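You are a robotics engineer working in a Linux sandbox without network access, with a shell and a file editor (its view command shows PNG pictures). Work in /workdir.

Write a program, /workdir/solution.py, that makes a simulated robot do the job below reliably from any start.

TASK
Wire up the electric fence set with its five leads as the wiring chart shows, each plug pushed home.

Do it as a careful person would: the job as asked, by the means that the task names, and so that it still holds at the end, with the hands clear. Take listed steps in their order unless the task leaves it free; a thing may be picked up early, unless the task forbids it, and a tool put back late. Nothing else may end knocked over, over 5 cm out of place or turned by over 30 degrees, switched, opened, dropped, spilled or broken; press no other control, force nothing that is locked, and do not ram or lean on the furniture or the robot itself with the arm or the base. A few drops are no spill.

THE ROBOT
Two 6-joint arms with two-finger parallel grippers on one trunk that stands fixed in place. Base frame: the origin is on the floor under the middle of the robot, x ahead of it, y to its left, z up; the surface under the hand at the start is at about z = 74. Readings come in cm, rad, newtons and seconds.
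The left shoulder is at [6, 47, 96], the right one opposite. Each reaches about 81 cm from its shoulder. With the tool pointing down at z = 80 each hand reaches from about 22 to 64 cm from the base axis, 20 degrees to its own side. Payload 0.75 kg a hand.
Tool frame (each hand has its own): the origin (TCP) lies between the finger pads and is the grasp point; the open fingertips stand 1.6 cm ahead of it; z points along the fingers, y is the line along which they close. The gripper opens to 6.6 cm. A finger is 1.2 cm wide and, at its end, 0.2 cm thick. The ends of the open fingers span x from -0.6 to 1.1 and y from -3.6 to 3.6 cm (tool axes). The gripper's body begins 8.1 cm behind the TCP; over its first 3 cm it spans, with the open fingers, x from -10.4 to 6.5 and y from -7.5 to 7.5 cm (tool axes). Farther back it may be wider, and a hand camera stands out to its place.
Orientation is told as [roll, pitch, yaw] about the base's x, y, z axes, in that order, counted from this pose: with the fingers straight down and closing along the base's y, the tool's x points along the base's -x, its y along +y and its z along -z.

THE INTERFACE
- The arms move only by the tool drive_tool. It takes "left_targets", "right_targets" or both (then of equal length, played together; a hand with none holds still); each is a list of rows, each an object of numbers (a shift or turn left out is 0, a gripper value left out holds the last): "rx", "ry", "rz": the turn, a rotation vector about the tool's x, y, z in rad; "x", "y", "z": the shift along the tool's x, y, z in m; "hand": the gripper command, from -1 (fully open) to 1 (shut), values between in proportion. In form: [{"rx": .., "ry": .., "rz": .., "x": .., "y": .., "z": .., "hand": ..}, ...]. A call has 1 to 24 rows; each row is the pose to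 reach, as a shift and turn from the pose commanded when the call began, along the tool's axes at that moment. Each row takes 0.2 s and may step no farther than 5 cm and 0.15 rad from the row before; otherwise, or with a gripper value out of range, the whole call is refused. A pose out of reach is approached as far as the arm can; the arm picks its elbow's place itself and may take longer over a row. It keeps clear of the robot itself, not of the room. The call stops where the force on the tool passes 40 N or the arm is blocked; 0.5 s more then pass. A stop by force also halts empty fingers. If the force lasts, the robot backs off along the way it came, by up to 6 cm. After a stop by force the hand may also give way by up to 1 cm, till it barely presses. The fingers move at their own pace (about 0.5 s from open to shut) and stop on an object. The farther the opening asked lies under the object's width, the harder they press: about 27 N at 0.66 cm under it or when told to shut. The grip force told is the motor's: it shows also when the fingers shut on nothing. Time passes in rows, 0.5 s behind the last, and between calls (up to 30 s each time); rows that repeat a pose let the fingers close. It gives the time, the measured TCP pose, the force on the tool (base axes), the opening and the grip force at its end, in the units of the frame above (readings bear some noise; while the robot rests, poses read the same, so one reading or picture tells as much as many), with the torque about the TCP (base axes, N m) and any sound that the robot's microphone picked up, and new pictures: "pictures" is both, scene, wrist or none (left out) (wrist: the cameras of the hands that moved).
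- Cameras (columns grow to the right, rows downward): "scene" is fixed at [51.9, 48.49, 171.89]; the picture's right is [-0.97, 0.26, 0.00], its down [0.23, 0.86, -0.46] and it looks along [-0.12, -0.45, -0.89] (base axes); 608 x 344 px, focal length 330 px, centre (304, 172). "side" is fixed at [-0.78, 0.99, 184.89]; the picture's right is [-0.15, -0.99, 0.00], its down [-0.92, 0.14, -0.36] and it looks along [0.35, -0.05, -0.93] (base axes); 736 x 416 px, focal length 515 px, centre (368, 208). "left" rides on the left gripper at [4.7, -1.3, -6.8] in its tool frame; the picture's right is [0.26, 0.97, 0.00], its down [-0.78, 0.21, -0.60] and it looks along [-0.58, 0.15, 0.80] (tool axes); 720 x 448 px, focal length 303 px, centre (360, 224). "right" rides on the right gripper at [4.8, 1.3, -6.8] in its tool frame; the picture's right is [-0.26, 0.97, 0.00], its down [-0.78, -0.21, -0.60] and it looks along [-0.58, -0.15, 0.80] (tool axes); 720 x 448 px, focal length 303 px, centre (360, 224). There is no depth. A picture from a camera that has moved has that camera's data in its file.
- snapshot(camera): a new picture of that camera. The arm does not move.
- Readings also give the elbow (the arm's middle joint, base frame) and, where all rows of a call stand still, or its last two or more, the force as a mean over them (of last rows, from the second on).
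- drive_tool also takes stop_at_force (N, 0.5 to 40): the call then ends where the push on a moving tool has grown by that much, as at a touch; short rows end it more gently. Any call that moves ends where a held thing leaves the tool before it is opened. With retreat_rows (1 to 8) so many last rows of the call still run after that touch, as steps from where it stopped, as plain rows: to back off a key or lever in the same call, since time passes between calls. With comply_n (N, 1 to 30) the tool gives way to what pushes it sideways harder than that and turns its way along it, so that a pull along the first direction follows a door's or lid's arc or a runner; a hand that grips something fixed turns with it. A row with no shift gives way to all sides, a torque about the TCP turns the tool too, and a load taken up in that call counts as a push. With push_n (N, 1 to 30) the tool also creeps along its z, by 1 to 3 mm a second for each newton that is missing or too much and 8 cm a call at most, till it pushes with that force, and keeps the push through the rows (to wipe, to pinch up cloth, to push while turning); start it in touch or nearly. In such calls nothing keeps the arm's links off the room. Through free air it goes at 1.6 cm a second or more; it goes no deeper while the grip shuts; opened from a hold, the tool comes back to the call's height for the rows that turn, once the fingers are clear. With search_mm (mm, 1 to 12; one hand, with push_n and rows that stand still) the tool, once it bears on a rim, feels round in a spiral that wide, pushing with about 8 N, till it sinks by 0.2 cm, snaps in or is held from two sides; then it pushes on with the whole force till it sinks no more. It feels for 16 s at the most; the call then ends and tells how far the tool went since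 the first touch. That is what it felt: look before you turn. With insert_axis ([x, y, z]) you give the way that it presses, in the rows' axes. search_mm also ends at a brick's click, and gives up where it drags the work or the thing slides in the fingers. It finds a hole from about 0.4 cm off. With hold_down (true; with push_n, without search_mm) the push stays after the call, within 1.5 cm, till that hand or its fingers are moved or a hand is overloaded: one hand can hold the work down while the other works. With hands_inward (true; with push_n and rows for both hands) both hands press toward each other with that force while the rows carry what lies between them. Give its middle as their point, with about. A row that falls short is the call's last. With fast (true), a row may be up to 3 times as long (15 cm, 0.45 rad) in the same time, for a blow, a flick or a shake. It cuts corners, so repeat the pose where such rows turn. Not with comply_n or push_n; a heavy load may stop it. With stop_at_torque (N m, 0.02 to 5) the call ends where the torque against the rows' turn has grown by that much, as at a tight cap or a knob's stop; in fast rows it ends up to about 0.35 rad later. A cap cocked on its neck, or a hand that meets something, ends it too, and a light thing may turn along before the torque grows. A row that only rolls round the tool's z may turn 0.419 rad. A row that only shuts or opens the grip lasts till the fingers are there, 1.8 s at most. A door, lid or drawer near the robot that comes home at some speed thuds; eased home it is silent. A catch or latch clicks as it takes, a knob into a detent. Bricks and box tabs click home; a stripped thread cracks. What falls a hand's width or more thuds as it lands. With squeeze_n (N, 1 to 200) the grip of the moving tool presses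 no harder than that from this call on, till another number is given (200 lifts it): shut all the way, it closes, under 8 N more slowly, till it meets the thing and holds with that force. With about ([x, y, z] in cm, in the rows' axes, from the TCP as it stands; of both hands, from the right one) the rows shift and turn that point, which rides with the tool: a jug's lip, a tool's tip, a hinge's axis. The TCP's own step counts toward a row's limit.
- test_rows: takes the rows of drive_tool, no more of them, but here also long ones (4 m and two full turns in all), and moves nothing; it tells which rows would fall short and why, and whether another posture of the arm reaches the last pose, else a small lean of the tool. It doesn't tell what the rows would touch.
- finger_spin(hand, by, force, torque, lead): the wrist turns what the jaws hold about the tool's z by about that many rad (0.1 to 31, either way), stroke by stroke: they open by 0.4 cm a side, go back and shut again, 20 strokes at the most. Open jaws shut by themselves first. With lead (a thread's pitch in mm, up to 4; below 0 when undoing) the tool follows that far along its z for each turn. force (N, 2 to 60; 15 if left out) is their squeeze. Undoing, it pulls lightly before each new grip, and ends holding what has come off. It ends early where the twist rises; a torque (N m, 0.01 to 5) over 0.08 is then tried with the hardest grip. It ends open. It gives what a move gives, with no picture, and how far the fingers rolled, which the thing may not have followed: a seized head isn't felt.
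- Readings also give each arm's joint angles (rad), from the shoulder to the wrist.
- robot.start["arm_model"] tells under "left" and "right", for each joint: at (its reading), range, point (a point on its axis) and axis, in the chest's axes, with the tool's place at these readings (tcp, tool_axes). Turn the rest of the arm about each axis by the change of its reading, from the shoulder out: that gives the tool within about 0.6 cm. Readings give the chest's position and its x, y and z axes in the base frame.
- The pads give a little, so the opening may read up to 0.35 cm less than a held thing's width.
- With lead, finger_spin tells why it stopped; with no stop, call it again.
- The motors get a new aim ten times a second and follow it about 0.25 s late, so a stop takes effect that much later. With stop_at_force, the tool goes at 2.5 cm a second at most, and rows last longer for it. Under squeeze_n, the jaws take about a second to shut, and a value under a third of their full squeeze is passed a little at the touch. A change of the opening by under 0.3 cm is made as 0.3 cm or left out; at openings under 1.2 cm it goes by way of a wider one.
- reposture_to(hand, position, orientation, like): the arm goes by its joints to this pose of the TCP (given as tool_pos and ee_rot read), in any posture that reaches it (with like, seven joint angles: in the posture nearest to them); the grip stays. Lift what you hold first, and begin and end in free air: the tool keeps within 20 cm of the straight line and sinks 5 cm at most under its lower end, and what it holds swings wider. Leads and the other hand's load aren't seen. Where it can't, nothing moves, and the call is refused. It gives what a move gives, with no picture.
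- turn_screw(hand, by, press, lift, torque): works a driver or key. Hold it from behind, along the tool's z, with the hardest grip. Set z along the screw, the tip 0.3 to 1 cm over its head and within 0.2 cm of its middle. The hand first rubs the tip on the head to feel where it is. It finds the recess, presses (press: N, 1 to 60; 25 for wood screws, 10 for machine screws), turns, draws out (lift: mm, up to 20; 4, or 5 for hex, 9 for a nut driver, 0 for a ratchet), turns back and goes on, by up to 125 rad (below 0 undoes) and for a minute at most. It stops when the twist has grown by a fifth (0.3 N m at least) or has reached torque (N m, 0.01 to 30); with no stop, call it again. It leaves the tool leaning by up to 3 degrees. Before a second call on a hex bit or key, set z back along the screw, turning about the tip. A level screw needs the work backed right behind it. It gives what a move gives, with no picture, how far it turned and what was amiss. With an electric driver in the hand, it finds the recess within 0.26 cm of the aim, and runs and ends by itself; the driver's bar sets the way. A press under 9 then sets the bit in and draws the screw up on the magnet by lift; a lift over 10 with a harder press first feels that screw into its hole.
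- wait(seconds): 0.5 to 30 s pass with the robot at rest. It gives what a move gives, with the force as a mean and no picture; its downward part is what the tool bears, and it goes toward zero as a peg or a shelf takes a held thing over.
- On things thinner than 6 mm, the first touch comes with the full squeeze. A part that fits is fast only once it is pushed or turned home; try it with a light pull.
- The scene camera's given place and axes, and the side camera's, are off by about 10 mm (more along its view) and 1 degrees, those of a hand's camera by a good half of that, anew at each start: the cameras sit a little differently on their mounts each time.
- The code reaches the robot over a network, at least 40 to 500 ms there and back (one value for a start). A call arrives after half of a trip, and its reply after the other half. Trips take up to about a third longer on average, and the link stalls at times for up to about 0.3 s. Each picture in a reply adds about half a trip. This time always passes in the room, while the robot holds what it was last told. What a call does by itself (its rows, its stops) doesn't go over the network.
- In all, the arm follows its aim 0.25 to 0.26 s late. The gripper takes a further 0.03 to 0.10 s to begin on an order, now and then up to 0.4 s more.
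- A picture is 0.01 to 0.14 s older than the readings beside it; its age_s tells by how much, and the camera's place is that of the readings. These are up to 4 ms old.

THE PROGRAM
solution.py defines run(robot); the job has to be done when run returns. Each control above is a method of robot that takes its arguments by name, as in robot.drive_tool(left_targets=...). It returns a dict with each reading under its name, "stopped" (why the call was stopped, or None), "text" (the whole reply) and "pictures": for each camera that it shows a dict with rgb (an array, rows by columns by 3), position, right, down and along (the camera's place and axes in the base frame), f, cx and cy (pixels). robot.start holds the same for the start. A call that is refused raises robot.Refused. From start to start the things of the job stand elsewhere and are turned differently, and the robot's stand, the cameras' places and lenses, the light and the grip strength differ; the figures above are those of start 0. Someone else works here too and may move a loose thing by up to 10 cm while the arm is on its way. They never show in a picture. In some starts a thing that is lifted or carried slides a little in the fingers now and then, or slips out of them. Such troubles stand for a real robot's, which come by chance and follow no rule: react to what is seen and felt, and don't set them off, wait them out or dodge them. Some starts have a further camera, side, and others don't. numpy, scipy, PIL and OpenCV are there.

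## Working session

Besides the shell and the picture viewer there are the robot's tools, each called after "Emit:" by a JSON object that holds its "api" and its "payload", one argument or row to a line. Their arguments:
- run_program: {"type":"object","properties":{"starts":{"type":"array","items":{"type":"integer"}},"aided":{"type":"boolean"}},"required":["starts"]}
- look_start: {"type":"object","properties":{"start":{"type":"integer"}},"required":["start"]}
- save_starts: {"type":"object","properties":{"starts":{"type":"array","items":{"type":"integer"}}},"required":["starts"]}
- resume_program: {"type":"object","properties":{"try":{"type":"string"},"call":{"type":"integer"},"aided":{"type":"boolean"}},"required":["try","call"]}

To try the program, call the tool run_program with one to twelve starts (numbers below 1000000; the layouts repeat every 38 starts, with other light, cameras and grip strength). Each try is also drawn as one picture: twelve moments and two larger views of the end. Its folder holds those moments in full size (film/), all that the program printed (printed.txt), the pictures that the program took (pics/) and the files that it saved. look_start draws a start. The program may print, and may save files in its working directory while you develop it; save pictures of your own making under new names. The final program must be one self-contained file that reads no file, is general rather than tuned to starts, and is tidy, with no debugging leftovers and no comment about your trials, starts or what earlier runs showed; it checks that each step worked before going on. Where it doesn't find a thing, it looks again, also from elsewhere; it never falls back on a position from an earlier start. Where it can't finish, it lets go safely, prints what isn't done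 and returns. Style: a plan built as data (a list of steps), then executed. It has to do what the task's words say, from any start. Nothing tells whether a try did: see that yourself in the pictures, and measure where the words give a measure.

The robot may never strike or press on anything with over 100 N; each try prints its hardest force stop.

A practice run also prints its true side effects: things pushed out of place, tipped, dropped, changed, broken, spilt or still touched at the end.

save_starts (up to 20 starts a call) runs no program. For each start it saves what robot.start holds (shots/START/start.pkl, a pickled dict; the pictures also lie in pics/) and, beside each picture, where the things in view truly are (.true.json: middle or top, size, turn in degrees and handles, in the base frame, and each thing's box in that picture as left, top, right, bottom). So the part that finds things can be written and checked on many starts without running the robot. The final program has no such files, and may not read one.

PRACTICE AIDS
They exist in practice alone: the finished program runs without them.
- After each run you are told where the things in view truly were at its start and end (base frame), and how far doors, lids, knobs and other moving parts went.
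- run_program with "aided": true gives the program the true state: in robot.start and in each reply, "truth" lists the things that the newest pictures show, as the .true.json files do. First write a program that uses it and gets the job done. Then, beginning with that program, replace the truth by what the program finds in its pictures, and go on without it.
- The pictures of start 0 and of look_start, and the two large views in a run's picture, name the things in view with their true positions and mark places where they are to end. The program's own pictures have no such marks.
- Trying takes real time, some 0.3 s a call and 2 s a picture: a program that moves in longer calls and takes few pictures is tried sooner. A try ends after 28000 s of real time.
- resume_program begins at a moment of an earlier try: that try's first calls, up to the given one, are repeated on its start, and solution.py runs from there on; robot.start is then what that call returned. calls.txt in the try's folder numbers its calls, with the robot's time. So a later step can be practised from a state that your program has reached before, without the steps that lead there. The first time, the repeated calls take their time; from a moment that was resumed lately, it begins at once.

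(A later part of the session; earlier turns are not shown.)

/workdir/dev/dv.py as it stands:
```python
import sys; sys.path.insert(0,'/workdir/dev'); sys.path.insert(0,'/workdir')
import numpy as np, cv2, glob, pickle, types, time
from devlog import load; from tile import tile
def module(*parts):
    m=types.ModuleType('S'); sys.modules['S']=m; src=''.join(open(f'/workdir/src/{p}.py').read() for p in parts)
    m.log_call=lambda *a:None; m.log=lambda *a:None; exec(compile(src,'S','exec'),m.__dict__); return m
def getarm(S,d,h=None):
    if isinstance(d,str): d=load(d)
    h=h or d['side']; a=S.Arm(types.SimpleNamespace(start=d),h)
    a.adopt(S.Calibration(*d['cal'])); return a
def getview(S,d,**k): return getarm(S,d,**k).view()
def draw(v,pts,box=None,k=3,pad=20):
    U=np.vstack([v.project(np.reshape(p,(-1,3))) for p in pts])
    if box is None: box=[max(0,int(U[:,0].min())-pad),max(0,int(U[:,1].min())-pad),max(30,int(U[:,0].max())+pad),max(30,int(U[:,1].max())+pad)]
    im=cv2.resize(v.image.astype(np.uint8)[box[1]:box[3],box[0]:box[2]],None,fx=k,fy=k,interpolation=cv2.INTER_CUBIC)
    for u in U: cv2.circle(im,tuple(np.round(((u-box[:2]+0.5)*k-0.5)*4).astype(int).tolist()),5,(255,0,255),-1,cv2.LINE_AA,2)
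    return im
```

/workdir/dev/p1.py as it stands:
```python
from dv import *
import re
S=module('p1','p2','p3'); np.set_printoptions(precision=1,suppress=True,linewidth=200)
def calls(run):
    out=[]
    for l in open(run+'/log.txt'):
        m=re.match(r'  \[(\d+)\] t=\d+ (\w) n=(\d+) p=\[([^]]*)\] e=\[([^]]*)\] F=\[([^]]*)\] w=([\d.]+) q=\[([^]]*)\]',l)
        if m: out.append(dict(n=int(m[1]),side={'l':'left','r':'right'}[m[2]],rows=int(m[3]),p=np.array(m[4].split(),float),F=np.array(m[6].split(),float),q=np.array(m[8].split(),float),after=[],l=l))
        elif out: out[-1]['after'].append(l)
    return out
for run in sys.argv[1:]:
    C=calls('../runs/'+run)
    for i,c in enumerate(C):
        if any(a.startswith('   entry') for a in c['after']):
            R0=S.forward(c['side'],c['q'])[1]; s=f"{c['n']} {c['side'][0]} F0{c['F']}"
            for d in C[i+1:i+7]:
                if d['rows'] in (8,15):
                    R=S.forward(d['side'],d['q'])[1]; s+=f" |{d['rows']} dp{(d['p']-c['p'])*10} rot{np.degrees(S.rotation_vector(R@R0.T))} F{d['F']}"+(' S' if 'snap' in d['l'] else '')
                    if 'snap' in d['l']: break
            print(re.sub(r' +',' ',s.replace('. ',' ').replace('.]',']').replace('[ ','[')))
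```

```bash
cd /workdir && wc -l src/*.py && cat src/p1.py
```

```text
  143 src/p1.py
  477 src/p2.py
  170 src/p3.py
  194 src/p4.py
  520 src/p5.py
   24 src/x_cal.py
   23 src/x_exp.py
   13 src/x_k.py
   27 src/x_sing.py
    9 src/x_survey.py
    6 src/x_two.py
 1606 total
"""Wire up the electric fence set: five leads, ten plugs, each pushed home.

Lengths are in cm and angles in rad unless a name says otherwise. Everything is found with the
hand cameras. A plug is picked with the gripper leaning back over its cord, stood upright, lined
up with the socket in the picture, lowered into the hole and pushed until it snaps.
"""
import collections
import contextlib
import itertools
from dataclasses import dataclass, replace

import cv2
import numpy as np
from scipy.optimize import least_squares
from scipy.spatial.transform import Rotation

# ------------------------------------------------------------------------------------- geometry

X_AXIS, Y_AXIS, Z_AXIS = np.eye(3)
FINGERS_DOWN = np.diag([-1.0, 1.0, -1.0])


def norm(v):
    return np.linalg.norm(v, axis=-1)


def unit(v):
    return v / norm(v)[..., None]


def dot(a, b):
    return (a * b).sum(-1, keepdims=True)


def rotation(vector):
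    return Rotation.from_rotvec(vector).as_matrix()


def rotation_vector(matrix):
    return Rotation.from_matrix(matrix).as_rotvec()


def grid(*spans):
    """All combinations of the given values, one a row."""
    return np.array(list(itertools.product(*spans)), float)


def about(axis, angle):
    """Rotation matrices about the coordinate axis 0, 1 or 2, for any array of angles."""
    i, j = (axis + 1) % 3, (axis + 2) % 3
    matrix = np.zeros(np.shape(angle) + (3, 3))
    matrix[..., axis, axis] = 1
    matrix[..., i, i] = matrix[..., j, j] = np.cos(angle)
    matrix[..., j, i] = np.sin(angle)
    matrix[..., i, j] = -np.sin(angle)
    return matrix


def turn_onto(a, b):
    """The shortest rotation that takes the direction a to the direction b."""
    axis = np.cross(a, b)
    return rotation(axis / (norm(axis) + 1e-12) * np.arctan2(norm(axis), a @ b))


def heading(angle):
    return np.stack([np.cos(angle), np.sin(angle), np.zeros_like(angle)], -1)


def facing(yaw_degrees, pitch_degrees):
    return about(2, np.radians(yaw_degrees)) @ about(1, np.radians(pitch_degrees)) @ FINGERS_DOWN


# ----------------------------------------------------------------------------------- kinematics

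UPPER_ARM, ELBOW_BEND, FOREARM, HAND = np.hypot(30, 6), np.arctan2(6, 30), 30.0, 20.0
SHOULDER = {"left": np.array([6.0, 47, 96]), "right": np.array([6.0, -47, 96])}
JOINT_SIGN = {"left": np.array([-1, 1, 1, -1, 1, -1]), "right": np.ones(6)}
# The wrist is kept bent to one side, since the arm cannot be steered through a straight wrist.
JOINT_LOW = np.array([-3.054, -1.815, 0.035, -3.054, 0.14, -3.054])
JOINT_HIGH = np.array([3.054, 1.222, 3.107, 3.054, 2.199, 3.054])
JOINT_PLAY = np.array([3, 18.5, 8, 3, 4, 0.5]) * 1e-3  # how far friction holds a joint back


def forward(side, joints):
    """The tool's place and axes, and the elbow's place, for any array of postures."""
    q = np.moveaxis(joints * JOINT_SIGN[side], -1, 0)
    waist = about(2, q[0])
    elbow = SHOULDER[side] + UPPER_ARM * (waist @ about(1, q[1] + ELBOW_BEND))[..., 2]
    forearm = waist @ about(1, q[1] + q[2])
    axes = forearm @ about(2, q[3]) @ about(1, q[4]) @ about(2, q[5])
    return elbow + FOREARM * forearm[..., 2] + HAND * axes[..., 2], axes, elbow


def inverse(side, place, axes):
    """The postures for any array of tool poses; NaN where one is too far."""
    wrist = place - HAND * axes[..., 2] - SHOULDER[side]
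    span = norm(wrist)
    span = np.where((span > 12) & (span < UPPER_ARM + FOREARM - 0.05), span, np.nan)
    slope = np.arctan2(norm(wrist[..., :2]), wrist[..., 2])
    waist = np.arctan2(wrist[..., 1], wrist[..., 0])
    upper = slope - np.arccos((UPPER_ARM**2 + span**2 - FOREARM**2) / (2 * UPPER_ARM * span))
    lower = slope + np.arccos((FOREARM**2 + span**2 - UPPER_ARM**2) / (2 * FOREARM * span))
    rest = np.swapaxes(about(2, waist) @ about(1, lower), -1, -2) @ axes
    joints = [waist, upper - ELBOW_BEND, lower - upper + ELBOW_BEND,
              np.arctan2(rest[..., 1, 2], rest[..., 0, 2]),
              np.arccos(np.clip(rest[..., 2, 2], -1, 1)),
              np.arctan2(rest[..., 2, 1], -rest[..., 2, 0])]
    return np.stack(np.broadcast_arrays(*joints), -1) * JOINT_SIGN[side]


def strides(side, postures):
    """How far the tool shifts and turns from each posture to the next."""
    places, axes, _ = forward(side, np.array(postures))
    turns = rotation_vector(axes[1:] @ np.swapaxes(axes[:-1], 1, 2))
    return norm(np.diff(places, axis=0)), norm(turns)


def wrist_turn(one, other):
    """How far the wrist's joints turn between postures; very far for an impossible one."""
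    return np.nan_to_num(abs(one - other)[..., 3:].sum(-1), nan=1e4)


def jacobian(side, joints, point=np.zeros(3)):
    """How a point of the tool shifts, and how the tool turns, with each joint."""
    place, axes, _ = forward(side, joints + 1e-5 * np.eye(7, 6))
    spot = place + axes @ point
    return np.hstack([spot[:6] - spot[6], rotation_vector(axes[:6] @ axes[6].T)]).T / 1e-5


def swing(side, start, end, count=24):
    """Postures from start to end: the tool point goes straight, the wrist joints turn evenly."""
    share = np.linspace(0, 1, count + 1)[:, None]
    first, last = forward(side, np.array([start, end]))[0]
    wanted, joints = first + share * (last - first), start + share * (end - start)
    for _ in range(8):
        place = forward(side, joints[:, None] + 1e-4 * np.eye(4, 6) * [[1], [1], [1], [0]])[0]
        slope = (place[:, :3] - place[:, 3:]) / 1e-4
        normal = slope @ np.swapaxes(slope, 1, 2) + 4 * np.eye(3)
        step = np.linalg.solve(normal, slope @ (wanted - place[:, 3])[..., None])[..., 0]
        joints[:, :3] += np.clip(step, -0.25, 0.25)
    return joints
```

```bash
cd /workdir && cat src/p2.py
```

```text
# ------------------------------------------------------------------- pictures and outline fitting


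@dataclass
class Calibration:
    """The joints' true angles less their readings, and the camera's pose in the tool's frame."""
    offsets: np.ndarray
    camera: np.ndarray
    camera_axes: np.ndarray

    def corrected(self, by):
        """With six more offsets, and the camera turned round the fingertips by three angles."""
        turn, tips = rotation(by[6:]), np.array([FINGER_MIDDLE, 0, FINGER_END])
        return Calibration(self.offsets + by[:6], tips + turn @ (self.camera - tips),
                           turn @ self.camera_axes)


class View:
    """One picture of a hand camera. faint is the gradient at which an edge counts half."""

    def __init__(self, picture, arm, faint):
        self.arm, self.readings, self.opening = arm, arm.readings, arm.opening
        self.focal = picture["f"]
        self.centre = np.array([picture["cx"], picture["cy"]]) - 0.5
        self.image = cv2.GaussianBlur(picture["rgb"].astype(np.float32), (0, 0), 0.7)
        self.size = np.array(self.image.shape[1::-1])
        self.faint, self.edge_maps = faint, {}
        self.locate(arm.calibration)

    def locate(self, calibration):
        """Places the picture in the base frame."""
        joints = self.readings + calibration.offsets
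        self.tool_place, self.tool_axes, _ = forward(self.arm.side, joints)
        self.place = self.tool_place + self.tool_axes @ calibration.camera
        self.axes = self.tool_axes @ calibration.camera_axes
        return self

    def project(self, points):
        local = (points - self.place) @ self.axes
        return local[..., :2] / np.maximum(local[..., 2:], 0.5) * self.focal + self.centre

    def inside(self, pixels):
        return ((pixels >= 1) & (pixels <= self.size - 2)).all(-1)

    @staticmethod
    def sample(image, pixels):
        flat = pixels.reshape(-1, pixels.shape[-2], 2).astype(np.float32)
        values = cv2.remap(image, flat[..., 0], flat[..., 1], cv2.INTER_LINEAR,
                           borderMode=cv2.BORDER_REPLICATE)
        return values.reshape(pixels.shape[:-1] + image.shape[2:])

    def plan_view(self, height, low, high, step):
        """The picture as a map of a level plane: colours, their places, and which are in view."""
        x, y = np.meshgrid(np.arange(low[0], high[0], step), np.arange(low[1], high[1], step),
                           indexing="ij")
        places = np.dstack([x, y, np.full(x.shape, height)])
        pixels = self.project(places)
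        free = self.sample(self.past_fingers(), pixels) > 0
        return self.sample(self.image, pixels), places, self.inside(pixels) & free

    def past_fingers(self):
        """A mask of the pixels that the fingers leave free."""
        mask = np.ones(self.image.shape[:2], np.uint8)
        for side in (-1, 1):
            corners = finger_corners(self.opening, side, (0, 5.5))
            pixels = self.project(self.tool_place + corners @ self.tool_axes.T)
            cv2.fillConvexPoly(mask, cv2.convexHull(pixels.astype(np.int32)), 0)
        return cv2.erode(mask, np.ones((5, 5)))

    def outline(self, points, tangents):
        """Pixels and normals of outline points."""
        pixels = self.project(points)
        along = unit(self.project(points + 0.01 * tangents) - pixels + 1e-9)
        return pixels, np.stack([along[..., 1], -along[..., 0]], -1)

    def support(self, outline, blur=0.7):
        """For each outline point, how well an edge of its direction shows there (-1 to 1)."""
        if blur not in self.edge_maps:
            gx, gy = (cv2.Sobel(self.image, -1, *order) / 8 for order in ((1, 0), (0, 1)))
            xx, xy, yy = (gx * gx).sum(2), (gx * gy).sum(2), (gy * gy).sum(2)
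            doubled = np.dstack([xx - yy, 2 * xy]) / (xx + yy + self.faint**2)[..., None]
            self.edge_maps[blur] = cv2.GaussianBlur(doubled, (0, 0), blur)
        pixels, normals = self.outline(*outline)
        found, nx, ny = self.sample(self.edge_maps[blur], pixels), normals[..., 0], normals[..., 1]
        agreement = found[..., 0] * (nx * nx - ny * ny) + found[..., 1] * 2 * nx * ny
        return agreement * self.inside(pixels)

    def nearest_edges(self, pixels, normals, reach):
        """Offset and strength of the best edge across each outline point."""
        offsets = np.arange(-reach - 1, reach + 1.01, 0.25)
        profile = self.sample(self.image, pixels[:, None] + offsets[:, None] * normals[:, None])
        strength, offsets = norm(profile[:, 4:] - profile[:, :-4]), offsets[2:-2]
        middle = strength[:, 1:-1]
        peak = (middle >= strength[:, 2:]) & (middle > strength[:, :-2])
        merit = np.sqrt(middle) * peak * np.exp(-0.5 * (offsets[1:-1] / reach) ** 2)
        rows, best = np.arange(len(pixels)), np.clip(merit.argmax(1) + 1, 2, len(offsets) - 3)
        before, top, after = (strength[rows, best + k] for k in (-2, 0, 2))
        fine = np.clip(0.5 * (before - after) / np.minimum(before - 2 * top + after, -1e-3), -1, 1)
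        return offsets[best] + 0.5 * fine, top * (merit.max(1) > 0) * self.inside(pixels)


def search_outline(views, model, spread, count=500, seed=0):
    """Coarse search for the parameters at which model(parameters, view) lies on edges."""
    random, spread = np.random.default_rng(seed), np.array(spread)
    trials = random.normal(0, 1, (3 * count, len(spread))) * spread
    trials[0] = 0
    for blur in (3, 2, 2, 1.5, 1, 1, 0.7):
        merit = np.mean([view.support(model(trials, view), blur).mean(-1) for view in views], 0)
        merit -= 0.004 * ((trials / spread) ** 2).sum(1)
        best = trials[np.argsort(-merit)[:count // 20]]
        one, other = best[random.integers(len(best), size=(2, count))]
        trials = (best.repeat(20, 0) + 0.5 * (one - other) * random.random((count, 1))
                  + random.normal(0, 0.02, one.shape) * spread)
        trials[0] = best[0]
    return trials[0]


def fit_outline(views, model, start, spread, reaches=(4, 3, 2, 2, 1.5, 1.5)):
    """Robust fit of a model's outline to the edges near it. Gives parameters and their support."""
    values, prior = np.array(start, float), 1 / np.array(spread) ** 2
    for reach in reaches:
        offsets, strengths, slopes = [], [], []
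        for view in views:
            points, tangents = model(values + 1e-4 * np.eye(len(values) + 1, len(values)), view)
            pixels, normals = view.outline(points[-1], tangents[-1])
            offset, strength = view.nearest_edges(pixels, normals, reach)
            offsets.append(offset)
            strengths.append(strength / (1.25 * view.faint))
            slopes.append(((view.project(points[:-1]) - pixels) * normals).sum(-1).T / 1e-4)
        offset, strength, slope = map(np.concatenate, (offsets, strengths, slopes))
        step = np.zeros(len(values))
        for power in (1, 1, 2, 2, 2, 2):
            miss = (offset - slope @ step) / (reach / 4)
            weight = strength**2 / (strength**2 + 1) / (1 + miss**2) ** power / 0.4**2
            step = np.linalg.solve(slope.T @ (weight[:, None] * slope) + np.diag(prior),
                                   slope.T @ (weight * offset) - prior * values)
        values = values + step
    return values, np.mean([view.support(model(values[None], view)).mean() for view in views])


# ------------------------------------------------------------------------------ camera and fingers

FINGER_END, FINGER_MIDDLE, FINGER_HALF_WIDTH = 1.6, 0.25, 0.48  # tool z and x of a fingertip


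def finger_corners(opening, side, depths):
    """The corners of one finger's cross-sections at some depths behind its tip (tool axes)."""
    return np.array([[FINGER_MIDDLE + edge * (FINGER_HALF_WIDTH + 0.21 * depth),
                      side * (opening / 2 - 0.02 + (0.26 + 0.44 * depth if outer else 0.05 * depth)),
                      FINGER_END - depth] for depth in depths for outer in (0, 1) for edge in (1, -1)])


def finger_outline(shift, view):
    """The outline of both fingertips for a camera that sits off by shift (tool axes)."""
    camera = (view.place - view.tool_place) @ view.tool_axes
    edges = []
    for side in (-1, 1):
        corners = finger_corners(view.opening, side, (0, 3))
        inner_face_shows = side * camera[1] < 0 or view.opening > 5
        pairs = ((2, 6), (0, 1), (1, 5)) if inner_face_shows else ((2, 6),)
        edges += [(corners[i], corners[j] - corners[i]) for i, j in pairs]
    share = np.linspace(0.08, 0.92, 14)[:, None]
    points = np.vstack([start + share * run for start, run in edges])
    tangents = np.vstack([np.tile(run, (len(share), 1)) for _, run in edges]) @ view.tool_axes.T
    points = view.tool_place + (points - shift[:, None]) @ view.tool_axes.T
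    return points, np.broadcast_to(tangents, points.shape)


def find_camera_mount(views):
    """Where the camera truly sits, from the fingertips at several openings, and the support."""
    spread = (0.45, 0.35, 0.55)
    return fit_outline(views, finger_outline, search_outline(views, finger_outline, spread), spread)


# ------------------------------------------------------------------------------------ the board

TABLE, SOCKET_TOP = 74.0, 80.22
RING_RADIUS, HOLE_RADIUS = 1.11, 0.366
# The sockets from the robot's left to its right: name, distance along the row, and the warmth
# (red less blue, over their sum) of the box that carries it.
SOCKETS = [
    ("PAINEL SOL", 0.0, 0.05), ("BATERIA 12 V", 10.5, 0.05),
    ("REGULADOR SOL", 21.3, -0.45), ("REGULADOR BAT", 26.5, -0.45), ("REGULADOR CARGA", 31.7, -0.45),
    ("ELETRIFICADOR 12 V", 40.8, 0.7), ("ELETRIFICADOR CERCA", 47.5, 0.7),
    ("ELETRIFICADOR TERRA", 53.2, 0.7), ("TESTE CERCA", 64.0, 0.12), ("TESTE TERRA", 70.0, 0.12),
]
SOCKET_NAMES, ROW, BOX_WARMTH = (np.array(column) for column in zip(*SOCKETS))
NOMINAL_BOARD = np.array([55.0, 27, 0])  # only for keeping clear of it till it has been seen


def socket_row(board):
    """The sockets' places for a board at (x, y of the first socket, turn)."""
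    return np.array([board[0], board[1], SOCKET_TOP]) + np.outer(ROW, heading(board[2] - np.pi / 2))


def find_dark_dots(view, height, low, high):
    """Places and merits of what looks like a socket's hole on a level plane, the best first."""
    colours, places, seen = view.plan_view(height, low, high, 0.1)
    grey = cv2.GaussianBlur((colours.min(2) + colours.mean(2)) / 2, (0, 0), 0.8)
    reach = norm(np.moveaxis(np.mgrid[-12:13, -12:13], 0, -1))
    ring = ((reach > 6.5) & (reach < 8.5)).astype(np.uint8)
    darkest, brightest = cv2.erode(grey, ring), cv2.dilate(grey, ring)
    merit = (darkest - grey - 0.5 * (brightest - darkest)) / (brightest + 30) * seen
    peaks = np.argwhere((merit == cv2.dilate(merit, np.ones((15, 15)))) & (merit > 0.06))
    peaks = tuple(peaks[np.argsort(-merit[tuple(peaks.T)])[:16]].T)
    return places[peaks], merit[peaks]


def colour_around(view, centres, radius):
    """The median colour on a level circle round each centre."""
    circle = radius * heading(np.linspace(0, 2 * np.pi, 16, endpoint=False))
    return np.median(view.sample(view.image, view.project(centres[..., None, :] + circle)), -2)


def identify_sockets(view):
    """Which socket shows at which pixel, from the row's spacing and the boxes' colours."""
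    spots, merit = find_dark_dots(view, SOCKET_TOP, (42, -62), (70, 45))
    if len(spots) < 4:
        return {}
    red, _, blue = colour_around(view, spots, 1.6).T
    off_colour = (red - blue) / (red + blue + 20) - BOX_WARMTH[:, None]
    vote = np.minimum(merit / 0.25, 1) * (0.2 + np.exp(-(off_colour / 0.3) ** 2))
    best, found = 3.5, {}
    for a, b in itertools.permutations(spots, 2):
        if a[1] - b[1] < 8 or abs(a[0] - b[0]) > 0.2 * (a[1] - b[1]):
            continue
        for i, j in itertools.combinations(range(len(ROW)), 2):
            stretch = np.log(norm(a - b) / (ROW[j] - ROW[i]))
            if abs(stretch) > 0.2:
                continue
            miss = norm((a + np.outer((ROW - ROW[i]) / (ROW[j] - ROW[i]), b - a))[:, None] - spots)
            total = (np.exp(-0.5 * (miss / 0.6) ** 2) * vote).max(1).sum() - 20 * stretch**2
            if total > best:
                best = total
                found = {k: view.project(spots[row.argmin()])
                         for k, row in enumerate(miss) if row.min() < 1.1}
    return found


def fit_board(sightings):
    """The board's place and each arm's calibration, from views and the sockets seen in them."""
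    arms = list(dict.fromkeys(view.arm for view, _ in sightings))
    spread = np.r_[50, 50, 0.02, np.radians([1, 0.6, 0.8, 2.5, 1.5, 2.5, 0.5, 0.5, 0.5] * len(arms))]

    def solution(values):
        return values[:3] + NOMINAL_BOARD, {arm: arm.calibration.corrected(by) for arm, by
                                            in zip(arms, values[3:].reshape(-1, 9))}

    def misses(values):
        board, calibrations = solution(values)
        row = socket_row(board)
        pixels = [view.locate(calibrations[view.arm]).project(row[list(seen)]) - list(seen.values())
                  for view, seen in sightings]
        return np.r_[values / spread, np.concatenate(pixels).ravel() / 1.2]

    rough = least_squares(misses, np.zeros(len(spread))).x
    fit = least_squares(misses, rough, loss="soft_l1")
    log("   fit: median miss %.2f px, max %.1f" % (np.median(abs(fit.fun[len(spread):])) * 1.2, abs(fit.fun[len(spread):]).max() * 1.2), np.degrees(fit.x[3:]))  #D
    return solution(fit.x)


def ring_outline(centre):
    """The rim of a socket's ring and of its dark hole."""
    angles = np.r_[np.arange(48) / 48, np.arange(24) / 24] * 2 * np.pi
    radius, height = np.repeat([[RING_RADIUS, 0], [HOLE_RADIUS, 0.035]], [48, 24], 0).T[..., None]
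    points = centre[..., None, :] + height * Z_AXIS + radius * heading(angles)
    return points, np.broadcast_to(heading(angles + np.pi / 2), points.shape)


def find_ring(view, centre, spread):
    """A socket's centre near the given one, and the merit of the find."""
    def model(shift, _):
        return ring_outline(centre + shift)

    def fitted(start):
        shift, support = fit_outline([view], model, start, spread)
        hole, ring = (colour_around(view, centre + shift, radius).mean() for radius in (0.15, 0.75))
        log("     ring candidate", centre + shift, "support %.2f dark %.2f" % (support, 1 - hole / (ring + 10)))  #D
        return centre + shift, support * np.clip(2 - 2 * hole / (ring + 10), 0, 1)

    reach = 5 * np.array(spread[:2])
    dots, _ = find_dark_dots(view, centre[2], centre[:2] - reach - 1, centre[:2] + reach + 1)
    starts = [shift for shift in dots - centre if (abs(shift[:2]) < reach).all()][:2]
    starts.append(search_outline([view], model, spread))
    return max(map(fitted, starts), key=lambda result: result[1])


# ------------------------------------------------------------------------------------ the plugs

PIN_LENGTH, PIN_RADIUS, BODY_LENGTH, BODY_RADIUS, BOOT_LENGTH = 2.99, 0.309, 2.585, 0.685, 1.0
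DIPS = (0, 0.45, 0.9)  # the slants at which a loose plug is looked for
# hue and its tolerance in degrees, and the least saturation
HUES = {"yellow": (56, 20, 0.22), "blue": (220, 22, 0.3), "red": (1, 14, 0.45), "green": (120, 45, 0.25)}


@dataclass
class Plug:
    """front is where the pin leaves the body; axis points to the pin's tip."""
    front: np.ndarray
    axis: np.ndarray
    merit: float = 0.0
    seen_from: np.ndarray = None

    def at(self, distance):
        return self.front + distance * self.axis

    @property
    def middle(self):
        return self.at(-BODY_LENGTH / 2)

    @property
    def rear(self):
        return self.at(-BODY_LENGTH - BOOT_LENGTH)

    @property
    def tip(self):
        return self.at(PIN_LENGTH)

    @property
    def dip(self):
        return np.arcsin(-self.axis[2])

    @property
    def plane(self):
        """The normal of the plane through the axis and the camera that saw it."""
        return unit(np.cross(self.middle - self.seen_from, self.axis))

    @property
    def floor(self):
        """The height of its lowest point."""
        return min(self.middle[2] - BODY_RADIUS, self.at(PIN_LENGTH - PIN_RADIUS)[2] - PIN_RADIUS)


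def plug_outline(front, axis, camera):
    """The outline of pin, body and boot as seen from camera, for any array of poses."""
    front, axis = front[..., None, :], axis[..., None, :]
    ahead = dot(camera - front, axis)
    toward = camera - front - ahead * axis
    distance, toward = norm(toward)[..., None], unit(toward)
    across = np.cross(axis, toward)
    boot = np.linspace(0.2, 0.85, 5)
    along = np.r_[np.linspace(0.15, PIN_LENGTH - 0.42, 16), np.linspace(-0.15, 0.15 - BODY_LENGTH, 16),
                  -BODY_LENGTH - boot * BOOT_LENGTH][:, None]
    radius = np.r_[[PIN_RADIUS] * 16, [BODY_RADIUS] * 16, 0.4 - 0.13 * boot][:, None]
    lean = np.minimum(radius / distance, 1)
    parts = [(front + along * axis + radius * (lean * toward + side * np.sqrt(1 - lean**2) * across),
              axis + 0 * along) for side in (-1, 1)]
    angles = np.linspace(-1, 1, 10)[:, None]
    for at, faces_camera in ((0, ahead > 0), (-BODY_LENGTH, ahead < -BODY_LENGTH)):
        rim = np.where(faces_camera, -toward, toward)
        parts.append((front + at * axis + BODY_RADIUS * (np.cos(angles) * rim + np.sin(angles) * across),
                      np.cos(angles) * across - np.sin(angles) * rim))
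    ball = front + (PIN_LENGTH - PIN_RADIUS) * axis
    onward = np.cross(across, unit(camera - ball))
    parts.append((ball + PIN_RADIUS * (np.cos(angles) * -onward + np.sin(angles) * across),
                  np.cos(angles) * across + np.sin(angles) * onward))
    return tuple(np.concatenate(part, -2) for part in zip(*parts))


def fit_plug(view, plug, across, spread, seeds=0):
    """A plug's pose near the given one, with its support as merit.

    spread: shift along the axis, across it (the given way) and the third way; tilt both ways.
    """
    third = unit(np.cross(plug.axis, across))
    frame = np.array([plug.axis, np.cross(third, plug.axis), third])

    def pose(values):
        return plug.front + values[..., :3] @ frame, unit(plug.axis + values[..., 3:] @ frame[1:])

    def model(values, _):
        return plug_outline(*pose(values), view.place)

    starts = [np.zeros(5)] + [search_outline([view], model, spread, seed=seed) for seed in range(seeds)]
    values, support = max((fit_outline([view], model, start, spread) for start in starts),
                          key=lambda result: result[1])
    return Plug(*pose(values), support, view.place)


def likeness(colours, seen, colour):
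    """How much each pixel looks like a plug's colour, like its grey pin and like its black boot."""
    hue, saturation, value = np.moveaxis(cv2.cvtColor(colours / 255, cv2.COLOR_RGB2HSV), -1, 0)
    wood = seen & (hue > 12) & (hue < 48) & (saturation > 0.15)
    tint, light = (np.median(part[wood]) if wood.any() else 0.5 for part in (saturation, value))
    grey = np.clip((0.8 - saturation / tint) / 0.25, 0, 1)
    black = grey * np.clip((0.7 - value / light) / 0.12, 0, 1)
    if colour == "black":
        return black, grey, black
    middle, tolerance, least = HUES[colour]
    off = abs((hue - middle + 180) % 360 - 180) / tolerance
    body = np.clip((1 - off) / 0.35, 0, 1) * np.clip((saturation - least) / 0.1 + 0.5, 0, 1)
    return body, grey, black


class ColourMap:
    """A picture as a map of where plugs of one colour may lie, at one height."""
    STEP = 0.125

    def __init__(self, view, colour, low, high, height):
        self.view, self.height = view, height
        colours, self.places, seen = view.plan_view(height, low - 5, high + 5, self.STEP)
        body, self.grey, self.black = np.float32(likeness(colours, seen, colour)) * seen
        gaps = cv2.getStructuringElement(cv2.MORPH_ELLIPSE, (7, 7))
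        self.body, self.seen = cv2.morphologyEx(body, cv2.MORPH_CLOSE, gaps), np.float32(seen)
        self.within = ((self.places[..., :2] >= low) & (self.places[..., :2] <= high)).all(-1)

    def blobs(self):
        """The middles of patches of the colour that are about as large as a plug's body."""
        near, far = (cv2.GaussianBlur(self.body, (0, 0), cm / self.STEP) for cm in (0.45, 1.2))
        blob = near - far
        peaks = (blob == cv2.dilate(blob, np.ones((17, 17)))) & (blob > 0.25) & self.within
        return self.places[peaks][np.argsort(-blob[peaks])[:6]]

    def merit(self, fronts, axes):
        """How well the colours suit plugs in these poses; 0 where they do not."""
        camera = self.view.place
        sides = unit(np.cross(fronts - camera, axes))

        def mean(image, alongs, acrosses=(0,)):
            along, across = grid(alongs, acrosses).T[..., None]
            rays = fronts[:, None] + along * axes[:, None] + across * sides[:, None] - camera
            spots = camera + rays * (self.height - camera[2]) / np.minimum(rays[..., 2:], -0.1)
            return View.sample(image, (spots - self.places[0, 0])[..., 1::-1] / self.STEP).mean(1)

        length, pin = np.linspace(-2.4, -0.25, 6), np.linspace(0.9, 2.7, 6)
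        body = mean(self.body, length, (-0.45, 0, 0.45)) - mean(self.body, length, (-1.2, 1.2))
        metal = mean(self.grey, pin, (-0.15, 0.15)) - mean(self.grey, pin, (-0.9, 0.9))
        cord = mean(self.body, pin) + mean(self.body, (3.6, 4.0))
        in_view = mean(self.seen, np.linspace(-3, 2, 6), (-0.7, 0.7)) > 0.7
        merit = body + 0.5 * metal - 0.25 * cord + 0.2 * mean(self.black, (-3.0, -3.3))
        return merit * (in_view & (body > 0.45) & (metal - 0.4 * cord > 0.1))


def find_plugs(view, colour, low, high, floor=TABLE, dips=DIPS):
    """The plugs of a colour within a rectangle, the most certain first.

    A plug lies level on the floor, or its cord holds it up at a slant with the pin on the floor.
    """
    colours = ColourMap(view, colour, low, high, floor + BODY_RADIUS)
    turn, slide, sway = grid(np.radians(range(0, 360, 6)), np.linspace(-0.9, 0.9, 7),
                             (-0.15, 0, 0.15)).T[..., None]

    def readings(blob, dip):
        ray = blob - view.place
        axes = np.cos(dip) * heading(turn[:, 0]) - np.sin(dip) * Z_AXIS
        sides = unit(np.cross(ray, axes))
        middle = blob + ray / ray[2] * max(0, 4 * np.sin(dip) - 0.4)
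        fronts = middle + (slide + BODY_LENGTH / 2) * axes + sway * sides
        merits = colours.merit(fronts, axes)
        reversed_ones = np.cos(turn[:, 0] - turn[merits.argmax()]) < 0
        for k in {merits.argmax(), (merits * reversed_ones).argmax()}:
            if merits[k] > 0.75 * merits.max():
                spread = (0.4, 0.3, 0.3 + 1.2 * dip, 0.12, 0.06 + 0.25 * dip)
                plug = fit_plug(view, Plug(fronts[k], axes[k]), sides[k], spread, 1)
                merit = colours.merit(plug.front[None], plug.axis[None])[0]
                log("     candidate", colour, plug.middle, plug.axis, "dip %.2f colour %.2f support %.2f" % (dip, merit, plug.merit))  #D
                if plug.merit > 0.27 and merit > 0 and abs(plug.dip - dip) < 0.4:
                    yield replace(plug, merit=plug.merit * merit * (1 - 0.2 * dip))

    plugs = []
    for blob in colours.blobs():
        plugs += by_merit(plug for dip in dips for plug in readings(blob, dip))[:1]
    return distinct(plugs)


def by_merit(plugs):
    return sorted(plugs, key=lambda plug: -plug.merit)


def distinct(plugs):
    """The most certain of each group of sightings of one plug."""
    kept = []
    for plug in by_merit(plugs):
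        if all(norm((plug.middle - other.middle)[:2]) > 4 for other in kept):
            kept.append(plug)
    return kept
```

```bash
cd /workdir && cat src/p3.py
```

```text
# ------------------------------------------------------------------------------------- one arm

FULL_OPENING = 6.6


class Trouble(Exception):
    """A step did not work; the message says what was seen or felt."""


class Arm:
    """An arm with its camera. Poses are true ones: the readings, corrected by what was seen."""

    def __init__(self, robot, side):
        self.robot, self.side = robot, side
        self.snaps = 0  # how many snaps were heard during this arm's moves
        self.calibration = Calibration(np.zeros(6), None, None)
        self.read(robot.start)
        self.aim = self.joints  # the commanded posture
        picture = robot.start["pictures"][side]
        axes = Rotation.from_matrix([picture[way] for way in ("right", "down", "along")]).inv()
        self.calibration.camera = (np.array(picture["position"]) - self.place) @ self.axes
        self.calibration.camera_axes = self.axes.T @ axes.as_matrix()

    def read(self, reply):
        self.reply = reply
        self.opening = reply[self.side + "_gripper_width"]
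        self.force = np.array(reply[self.side + "_wrist_force"], float)
        # The tool's pose is told more finely than the joints are.
        joints = np.delete(np.array(reply[self.side + "_joint angles"], float), 2)
        place, axes, _ = forward(self.side, joints)
        turn = Rotation.from_euler("xyz", reply[self.side + "_ee_rot"]).as_matrix()
        self.readings = joints + self.joint_step(joints, reply[self.side + "_tool_pos"] - place,
                                                 rotation_vector(turn @ FINGERS_DOWN @ axes.T))
        self.joints = self.readings + self.calibration.offsets
        self.place, self.axes, _ = forward(self.side, self.joints)

    def adopt(self, calibration):
        self.aim = self.aim + calibration.offsets - self.calibration.offsets
        self.calibration = calibration
        self.read(self.reply)

    @property
    def holds_plug(self):
        return 1.0 < self.opening < 1.5 and self.reply[self.side + "_finger_force"] > 5

    def locate(self, point):
        """Where a point of the tool is."""
        return self.place + self.axes @ point

    def posture(self, place, axes):
        return inverse(self.side, np.asarray(place, float), axes)

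    def leeway(self, joints):
        """How far the joints are from their nearest limit; negative for an impossible posture."""
        joints = joints - self.calibration.offsets
        return np.nan_to_num(np.minimum(joints - JOINT_LOW, JOINT_HIGH - joints).min(-1), nan=-1.0)

    def joint_step(self, joints, shift, turn, point=np.zeros(3)):
        """The small change of posture that shifts a tool point and turns the tool as asked."""
        weight = np.array([50, 50, 50, 250, 250, 250])
        slope = weight[:, None] * jacobian(self.side, joints, point)
        return np.linalg.solve(slope.T @ slope + 400 * np.eye(6),
                               slope.T @ (weight * np.r_[shift, turn]))

    def send(self, postures, opening=None, picture=False, **options):
        """Commands postures, one a row. Tells whether all of them were carried out."""
        postures = [self.aim, *postures]
        shifts, turns = strides(self.side, postures)
        parts = 1 + np.maximum(shifts / 4.6, turns / 0.14).astype(int)
        postures = np.vstack([np.linspace(start, end, count + 1)[1:]
                              for start, end, count in zip(postures, postures[1:], parts)])
        for first in range(0, len(postures), 24):
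            chunk = postures[first:first + 24]
            origin, frame, _ = forward(self.side, self.aim - self.calibration.offsets)
            places, axes, _ = forward(self.side, chunk - self.calibration.offsets)
            moves = np.hstack([(places - origin) @ frame / 100, rotation_vector(frame.T @ axes)])
            rows = [dict(zip(("x", "y", "z", "rx", "ry", "rz"), move)) for move in moves.tolist()]
            if opening is not None:
                rows = [dict(row, hand=1 - 2 * opening / FULL_OPENING) for row in rows]
            wanted = "wrist" if picture and first + 24 >= len(postures) else "none"
            try:
                self.read(self.robot.drive_tool(**{self.side + "_targets": rows}, pictures=wanted,
                                                **options))
            except self.robot.Refused as refusal:
                raise Trouble(f"the {self.side} arm refused a move: {refusal}") from refusal
            self.snaps += "snap" in self.reply["text"].partition("heard:")[2]
            self.aim = chunk[-1]
            log_call(self, len(rows), options)  #D
            if self.reply["stopped"] or "out of reach" in self.reply["text"]:
                self.aim = self.joints
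                return False
        return True

    def follow(self, path, pace=3.0, settle=0, **options):
        """Goes along a fine path of postures, leading each joint by its play.

        pace is the largest step of a row. What a joint lags beyond its play at the end is the
        arm's sag, and is left out of the next move.
        """
        start, lead, rows = self.joints, self.aim - self.joints, []
        (shifts, turns), steps = strides(self.side, path), abs(np.diff(path, axis=0))
        size = np.max([shifts / pace, turns / 0.11, steps.max(1) / 0.16], 0)
        along = np.r_[0, np.cumsum(size + 1e-9)]
        marks = np.linspace(0, along[-1], int(along[-1]) + 2)
        knots = np.array([np.interp(marks, along, joint) for joint in np.transpose(path)]).T
        for before, knot in zip(knots, knots[1:]):
            lead = np.where(abs(knot - before) > 7e-4, np.sign(knot - before) * JOINT_PLAY, lead)
            rows.append(knot + lead)
        if not self.send(rows + rows[-1:] * settle, **options):
            return False
        moved = self.joints - start
        lag = np.where(abs(moved) > 0.004, np.sign(moved), self.aim - self.joints)
        lag = np.clip(lag, -JOINT_PLAY, JOINT_PLAY)
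        self.aim = self.joints + np.where(steps.sum(0) > 0.03, lead, lag)
        return True

    def line(self, place, axes=None, start=None):
        """Postures along a straight, evenly turning way of the tool."""
        joints = self.joints if start is None else start
        origin, frame, _ = forward(self.side, joints)
        turn = np.zeros(3) if axes is None else rotation_vector(axes @ frame.T)
        count = 2 + int(norm(place - origin) / 0.7 + norm(turn) / 0.04)
        path = [joints]
        for share in np.linspace(0, 1, count + 1)[1:]:
            here, now, _ = forward(self.side, path[-1])
            shift = origin + share * (place - origin) - here
            rest = rotation_vector(rotation(share * turn) @ frame @ now.T)
            path.append(path[-1] + self.joint_step(path[-1], shift, rest))

    def move(self, place, axes=None, within=np.inf, **options):
        """Goes straight to a pose, and makes up for it if it ends farther off than within."""
        for _ in range(3):
            if not self.follow(self.line(place, axes), **options):
                return False
            if norm(self.place - place) < within:
                break
        return True

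    def nudge(self, point, shift, **options):
        """One small step of a tool point, with hardly any turn."""
        step = self.joint_step(self.joints, shift, np.zeros(3), point)
        return self.follow([self.joints, self.joints + step], **options)

    def grip(self, opening, rows=3, **options):
        """Sets the fingers; a stop by force halts them, so the order may have to be repeated."""
        return any(self.send([self.aim] * rows, opening, **options) for _ in range(3))

    def relax(self):
        """Takes the command back to where the arm is, so that it presses on nothing."""
        self.send([self.joints])

    def push_down(self, force, rows):
        """Pushes straight down with a force, giving way to the sides."""
        self.send([self.aim] * rows, push_n=force, comply_n=1, insert_axis=(-self.axes[2]).tolist())
        downward = self.joint_step(self.joints, -Z_AXIS, np.zeros(3))
        self.aim = self.joints + JOINT_PLAY * np.clip(downward / 0.01, -1, 1)

    def feel_down(self):
        """Feels round for a hole under what the hand holds."""
        self.send([self.aim] * 3, push_n=9, search_mm=3, insert_axis=(-self.axes[2]).tolist())
        self.aim = self.joints

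    def view(self, faint=5.0):
        """What the hand camera sees now."""
        if self.side not in self.reply.get("pictures", {}):
            self.send([self.aim], picture=True)
        return View(self.reply["pictures"][self.side], self, faint)
```

```bash
cd /workdir && cat src/p4.py
```

```text
# ------------------------------------------------------------------------------------- planning

PICK_OPENING, LOOK_OPENING = 2.8, 1.3
GRIP_POINT = np.array([FINGER_MIDDLE, 0, 1.15])  # where a plug's axis is to cross the fingers
GRIP_BACK = 1.4  # how far behind the plug's front it is to cross them
CAMERA, SIGHT = np.array([4.7, 0, -6.8]), np.array([-0.28, 0, 0.96])  # a free line of sight
OUTWARD = {"left": 1, "right": -1}
BLOCKED = 1000.0  # the cost of what cannot be done

GRIPPER = np.vstack([
    grid((-3, 3), np.linspace(-7.5, 7.5, 7), (-8.1, -10)),   # rails
    grid((-10.9, -8.6, -6.3), (-2.2, 0, 2.2), (-9.4, -13)),  # motor
    grid((4.7, 6.6), (-3.3, 0, 3.3), (-6, -8)),              # camera
    grid((-2.6, 2.6), (-3.8, 3.8), (-4.4,)),                 # roots of the fingers
    grid((-3, 3), (-3, 3), (-14, -18, -23)),                 # wrist
])
FINGERTIPS = grid((-0.1, 0.75), (-1.7, 1.7), (FINGER_END,))


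@dataclass
class Grasp:
    """A way to take a plug: the angle from the fingers to the pin and the roll round the pin.

    Both may be arrays, for many grasps at once.
    """
    angle: float
    roll: float = 0.0
    cost: float = 0.0

    def down(self, plug):
        """The way across the plug along which the fingers go over it."""
        level = unit(np.cross(plug.axis, Z_AXIS) + 1e-9 * X_AXIS)
        roll = np.asarray(self.roll)[..., None]
        return np.cos(roll) * np.cross(plug.axis, level) - np.sin(roll) * level

    def pose(self, plug):
        """The tool's place and axes: the plug deep in the fingers, but these above its floor."""
        angle, down = np.asarray(self.angle)[..., None], self.down(plug)
        x = np.sin(angle) * plug.axis - np.cos(angle) * down
        z = np.cos(angle) * plug.axis + np.sin(angle) * down
        axes = np.stack([x, np.cross(z, x), z], -1)
        place = plug.at(-GRIP_BACK) - axes @ GRIP_POINT
        lowest = place[..., 2:] + (axes[..., 2, :] @ FINGERTIPS.T).min(-1, keepdims=True)
        lift = np.maximum(0, plug.floor + 0.03 - lowest) / np.maximum(-down[..., 2:], 0.2)
        return place - lift * down, axes

    def hover(self, plug):
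        place, axes = self.pose(plug)
        return place - 3.5 * axes[..., 2] + 1.5 * Z_AXIS, axes

    def held(self, plug):
        """The plug in the tool's frame."""
        place, axes = self.pose(plug)
        return Plug((plug.front - place) @ axes, plug.axis @ axes)


LEVELLING = Grasp(np.radians(51))
USUAL_HOLD = Grasp(np.radians(55)).held(Plug(np.zeros(3), X_AXIS))


def grip_back(held):
    """How far behind its front a held plug crosses the fingers."""
    return (held.front[0] - FINGER_MIDDLE) / held.axis[0]


def good_hold(held, slack=0.0):
    """Whether a plug lies in the fingers so that it can be seen and pushed home."""
    angle, back = np.degrees(np.arctan2(held.axis[0], held.axis[2])), grip_back(held)
    return (held.merit > 0.25 and 42 - 5 * slack < angle < 63 + 5 * slack
            and 0.85 - 0.6 * slack < back < 2 + 0.3 * slack
            and held.at(-back)[2] < 1.45 + 0.2 * slack and held.tip[0] < 4.3 + 0.2 * slack)


class Room:
    """What the arms must keep clear of, and ways around it."""

    def __init__(self, board=NOMINAL_BOARD):
        self.sockets = dict(zip(SOCKET_NAMES, socket_row(board)))
        self.low, self.high = socket_row(board).min(0), socket_row(board).max(0)
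        self.taken = set()  # the sockets with a plug in them

    def obstacles(self):
        far, low, high = 500, self.low, self.high
        boxes = [((-far, -far, 0), (far, far, TABLE)),
                 ((-far, -far, 0), (17.3, far, 85)),           # the robot's stand
                 ((high[0] + 8, -far, 0), (far, far, 102)),    # chart and solar panel
                 (low - [5.2, 5, 9], high + [5.2, 5, -5]),     # the board
                 (low - [3.7, 3.2, 9], high + [3.7, 3.2, 0])]  # the boxes
        boxes += [(self.sockets[name] - 0.8, self.sockets[name] + [0.8, 0.8, 5])
                  for name in self.taken]
        return np.array(boxes, float)

    def distance(self, points, skip_table=False):
        """The least distance of a set of points from the obstacles; negative inside one."""
        boxes = self.obstacles()[int(skip_table):]
        out = np.maximum(boxes[:, 0] - points[..., None, :], points[..., None, :] - boxes[:, 1])
        return (norm(np.maximum(out, 0)) + np.minimum(out.max(-1), 0)).min((-1, -2))

    def clearance(self, arm, joints, extra=None):
        place, axes, elbow = forward(arm.side, joints)
        shape = GRIPPER if extra is None else np.vstack([GRIPPER, extra])
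        points = place[..., None, :] + shape @ np.swapaxes(axes, -1, -2)
        wrist = place - HAND * axes[..., 2]
        forearm = np.stack([wrist + share * (elbow - wrist) for share in (0, 0.3, 0.6)], -2)
        return np.minimum(self.distance(points), self.distance(forearm) - 3.5)

    def posture_cost(self, arm, joints):
        """High near the joints' limits, a stretched arm and obstacles."""
        room, joints = arm.leeway(joints), np.nan_to_num(joints)
        clearance, elbow = self.clearance(arm, joints), joints[..., 2]
        cost = (8 * np.maximum(0, 0.3 - room) + 6 * np.maximum(0, 0.8 - elbow)
                + 2 * np.maximum(0, 2 - clearance))
        return np.where((room > 0.06) & (clearance > 0.6) & (elbow > 0.33), cost, BLOCKED)

    def viewpoint(self, arm, target, distance, plane=None):
        """A posture that shows a place from above, or from well outside a plane through it."""
        tilts = np.radians(grid(range(-50, 51, 10), range(-30, 41, 10), (0,)))
        axes = rotation(tilts) @ facing(-15 * OUTWARD[arm.side], 4)
        sights = axes @ SIGHT
        places = target - distance * sights - axes @ CAMERA
        postures = arm.posture(places, axes)
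        rays = target - np.linspace(3, distance, 12)[:, None] * sights[:, None]
        costs = self.posture_cost(arm, postures) + 2 * norm(tilts)
        costs += 5 * (self.distance(rays, skip_table=True) < 0)
        costs += BLOCKED * ((places[:, 0] < 24) | (places[:, 2] < TABLE + 9))
        if plane is not None:
            costs += 12 * np.maximum(0, 0.6 - abs(sights @ plane))
        return postures[costs.argmin()], costs.min()

    def upright(self, arm, held, tip):
        """Postures that hold a plug upright with its tip at a place, and their costs."""
        yaws = np.arange(-42, 43, 7)
        axes = facing(0, -55)
        axes = about(2, np.radians(yaws)) @ turn_onto(axes @ held.axis, -Z_AXIS) @ axes
        postures = arm.posture(tip - axes @ held.tip, axes)
        return postures, self.posture_cost(arm, postures) + (yaws / 28) ** 2

    def insertions(self, arm, held, socket):
        """Postures for the first look at a socket, and the costs of plugging in from them."""
        postures, costs = self.upright(arm, held, socket + [-5.5, 0, 2.5])
        seated, last_costs = self.upright(arm, held, socket - [0, 0, 1.5])
        return postures, np.maximum(costs, last_costs) + BLOCKED * (wrist_turn(postures, seated) > 2)

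    def onward_cost(self, arm, postures, socket):
        """The cost of plugging in what is held in each of these postures."""
        ends, costs = self.insertions(arm, USUAL_HOLD, socket)
        return (costs + 0.25 * wrist_turn(postures[:, None], ends)).min(1)

    def grasp(self, arm, plug, socket=None):
        """The best grasp of a plug: for plugging it into socket or, with none, for moving it."""
        angles = (55, 60) if socket is not None else (80, 90, 70, 60, 100, 110, 120)
        rolls = [0] + [sign * roll for roll in (5, 10, 15, 22, 30, 45, 60, 80, 100) for sign in (1, -1)]
        angle, roll = np.radians(grid(angles, rolls)).T
        grasps = Grasp(angle, roll)
        place, axes = grasps.pose(plug)
        postures = np.array([arm.posture(place, axes), arm.posture(*grasps.hover(plug))])
        costs = self.posture_cost(arm, postures).max(0) + 2 * abs(angle - angle[0]) + abs(roll)
        costs += BLOCKED * (wrist_turn(*postures) > 1.5)
        shallow = norm(place + axes @ GRIP_POINT - plug.at(-GRIP_BACK))
        costs += 12 * np.maximum(0, shallow - 0.12) + BLOCKED * (shallow > 0.5)
        tips = place[:, None] + FINGERTIPS @ np.swapaxes(axes, 1, 2)
        costs += 5 * np.maximum(0, 0.6 - self.distance(tips, skip_table=True))
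        if socket is not None:
            costs += self.onward_cost(arm, postures[0], socket)
        best = costs.argmin()
        return Grasp(angle[best], roll[best], costs[best])

    def way(self, arm, goal, held=None, tether=None):
        """A clear path to a posture: straight there if that is free, otherwise higher up.

        tether is the place at which the held plug's cord is fast, and the cord's length.
        """
        extra = FINGERTIPS if held is None else np.vstack([FINGERTIPS, held.tip, held.rear])
        ends = np.array([arm.joints, goal])
        needed = min(2.0, self.clearance(arm, ends, extra).min() - 0.25)
        places, best = forward(arm.side, ends)[0], (-np.inf, None)
        for height in (0, 82, 86, 90, 95, 102):
            first, last = (arm.line(np.r_[place[:2], max(place[2], height)], start=joints)
                           for place, joints in zip(places, ends))
            path = np.vstack([first, swing(arm.side, first[-1], last[-1]), last[::-1]])
            room = arm.leeway(path).min() - min(0.03, arm.leeway(ends).min() - 0.01)
            slack = min(self.clearance(arm, path, extra).min() - needed, 20 * room)
            if tether is not None:
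                place, axes, _ = forward(arm.side, path)
                span = norm(place + axes @ held.rear - tether[0])
                slack = min(slack, max(tether[1], span[0], span[-1]) + 0.3 - span.max())
            if slack >= 0:
                return path
            best = max(best, (slack, path), key=lambda entry: entry[0])
        if best[0] + needed < min(0.3, needed):
            raise Trouble("no clear way for the arm")
        return best[1]
```

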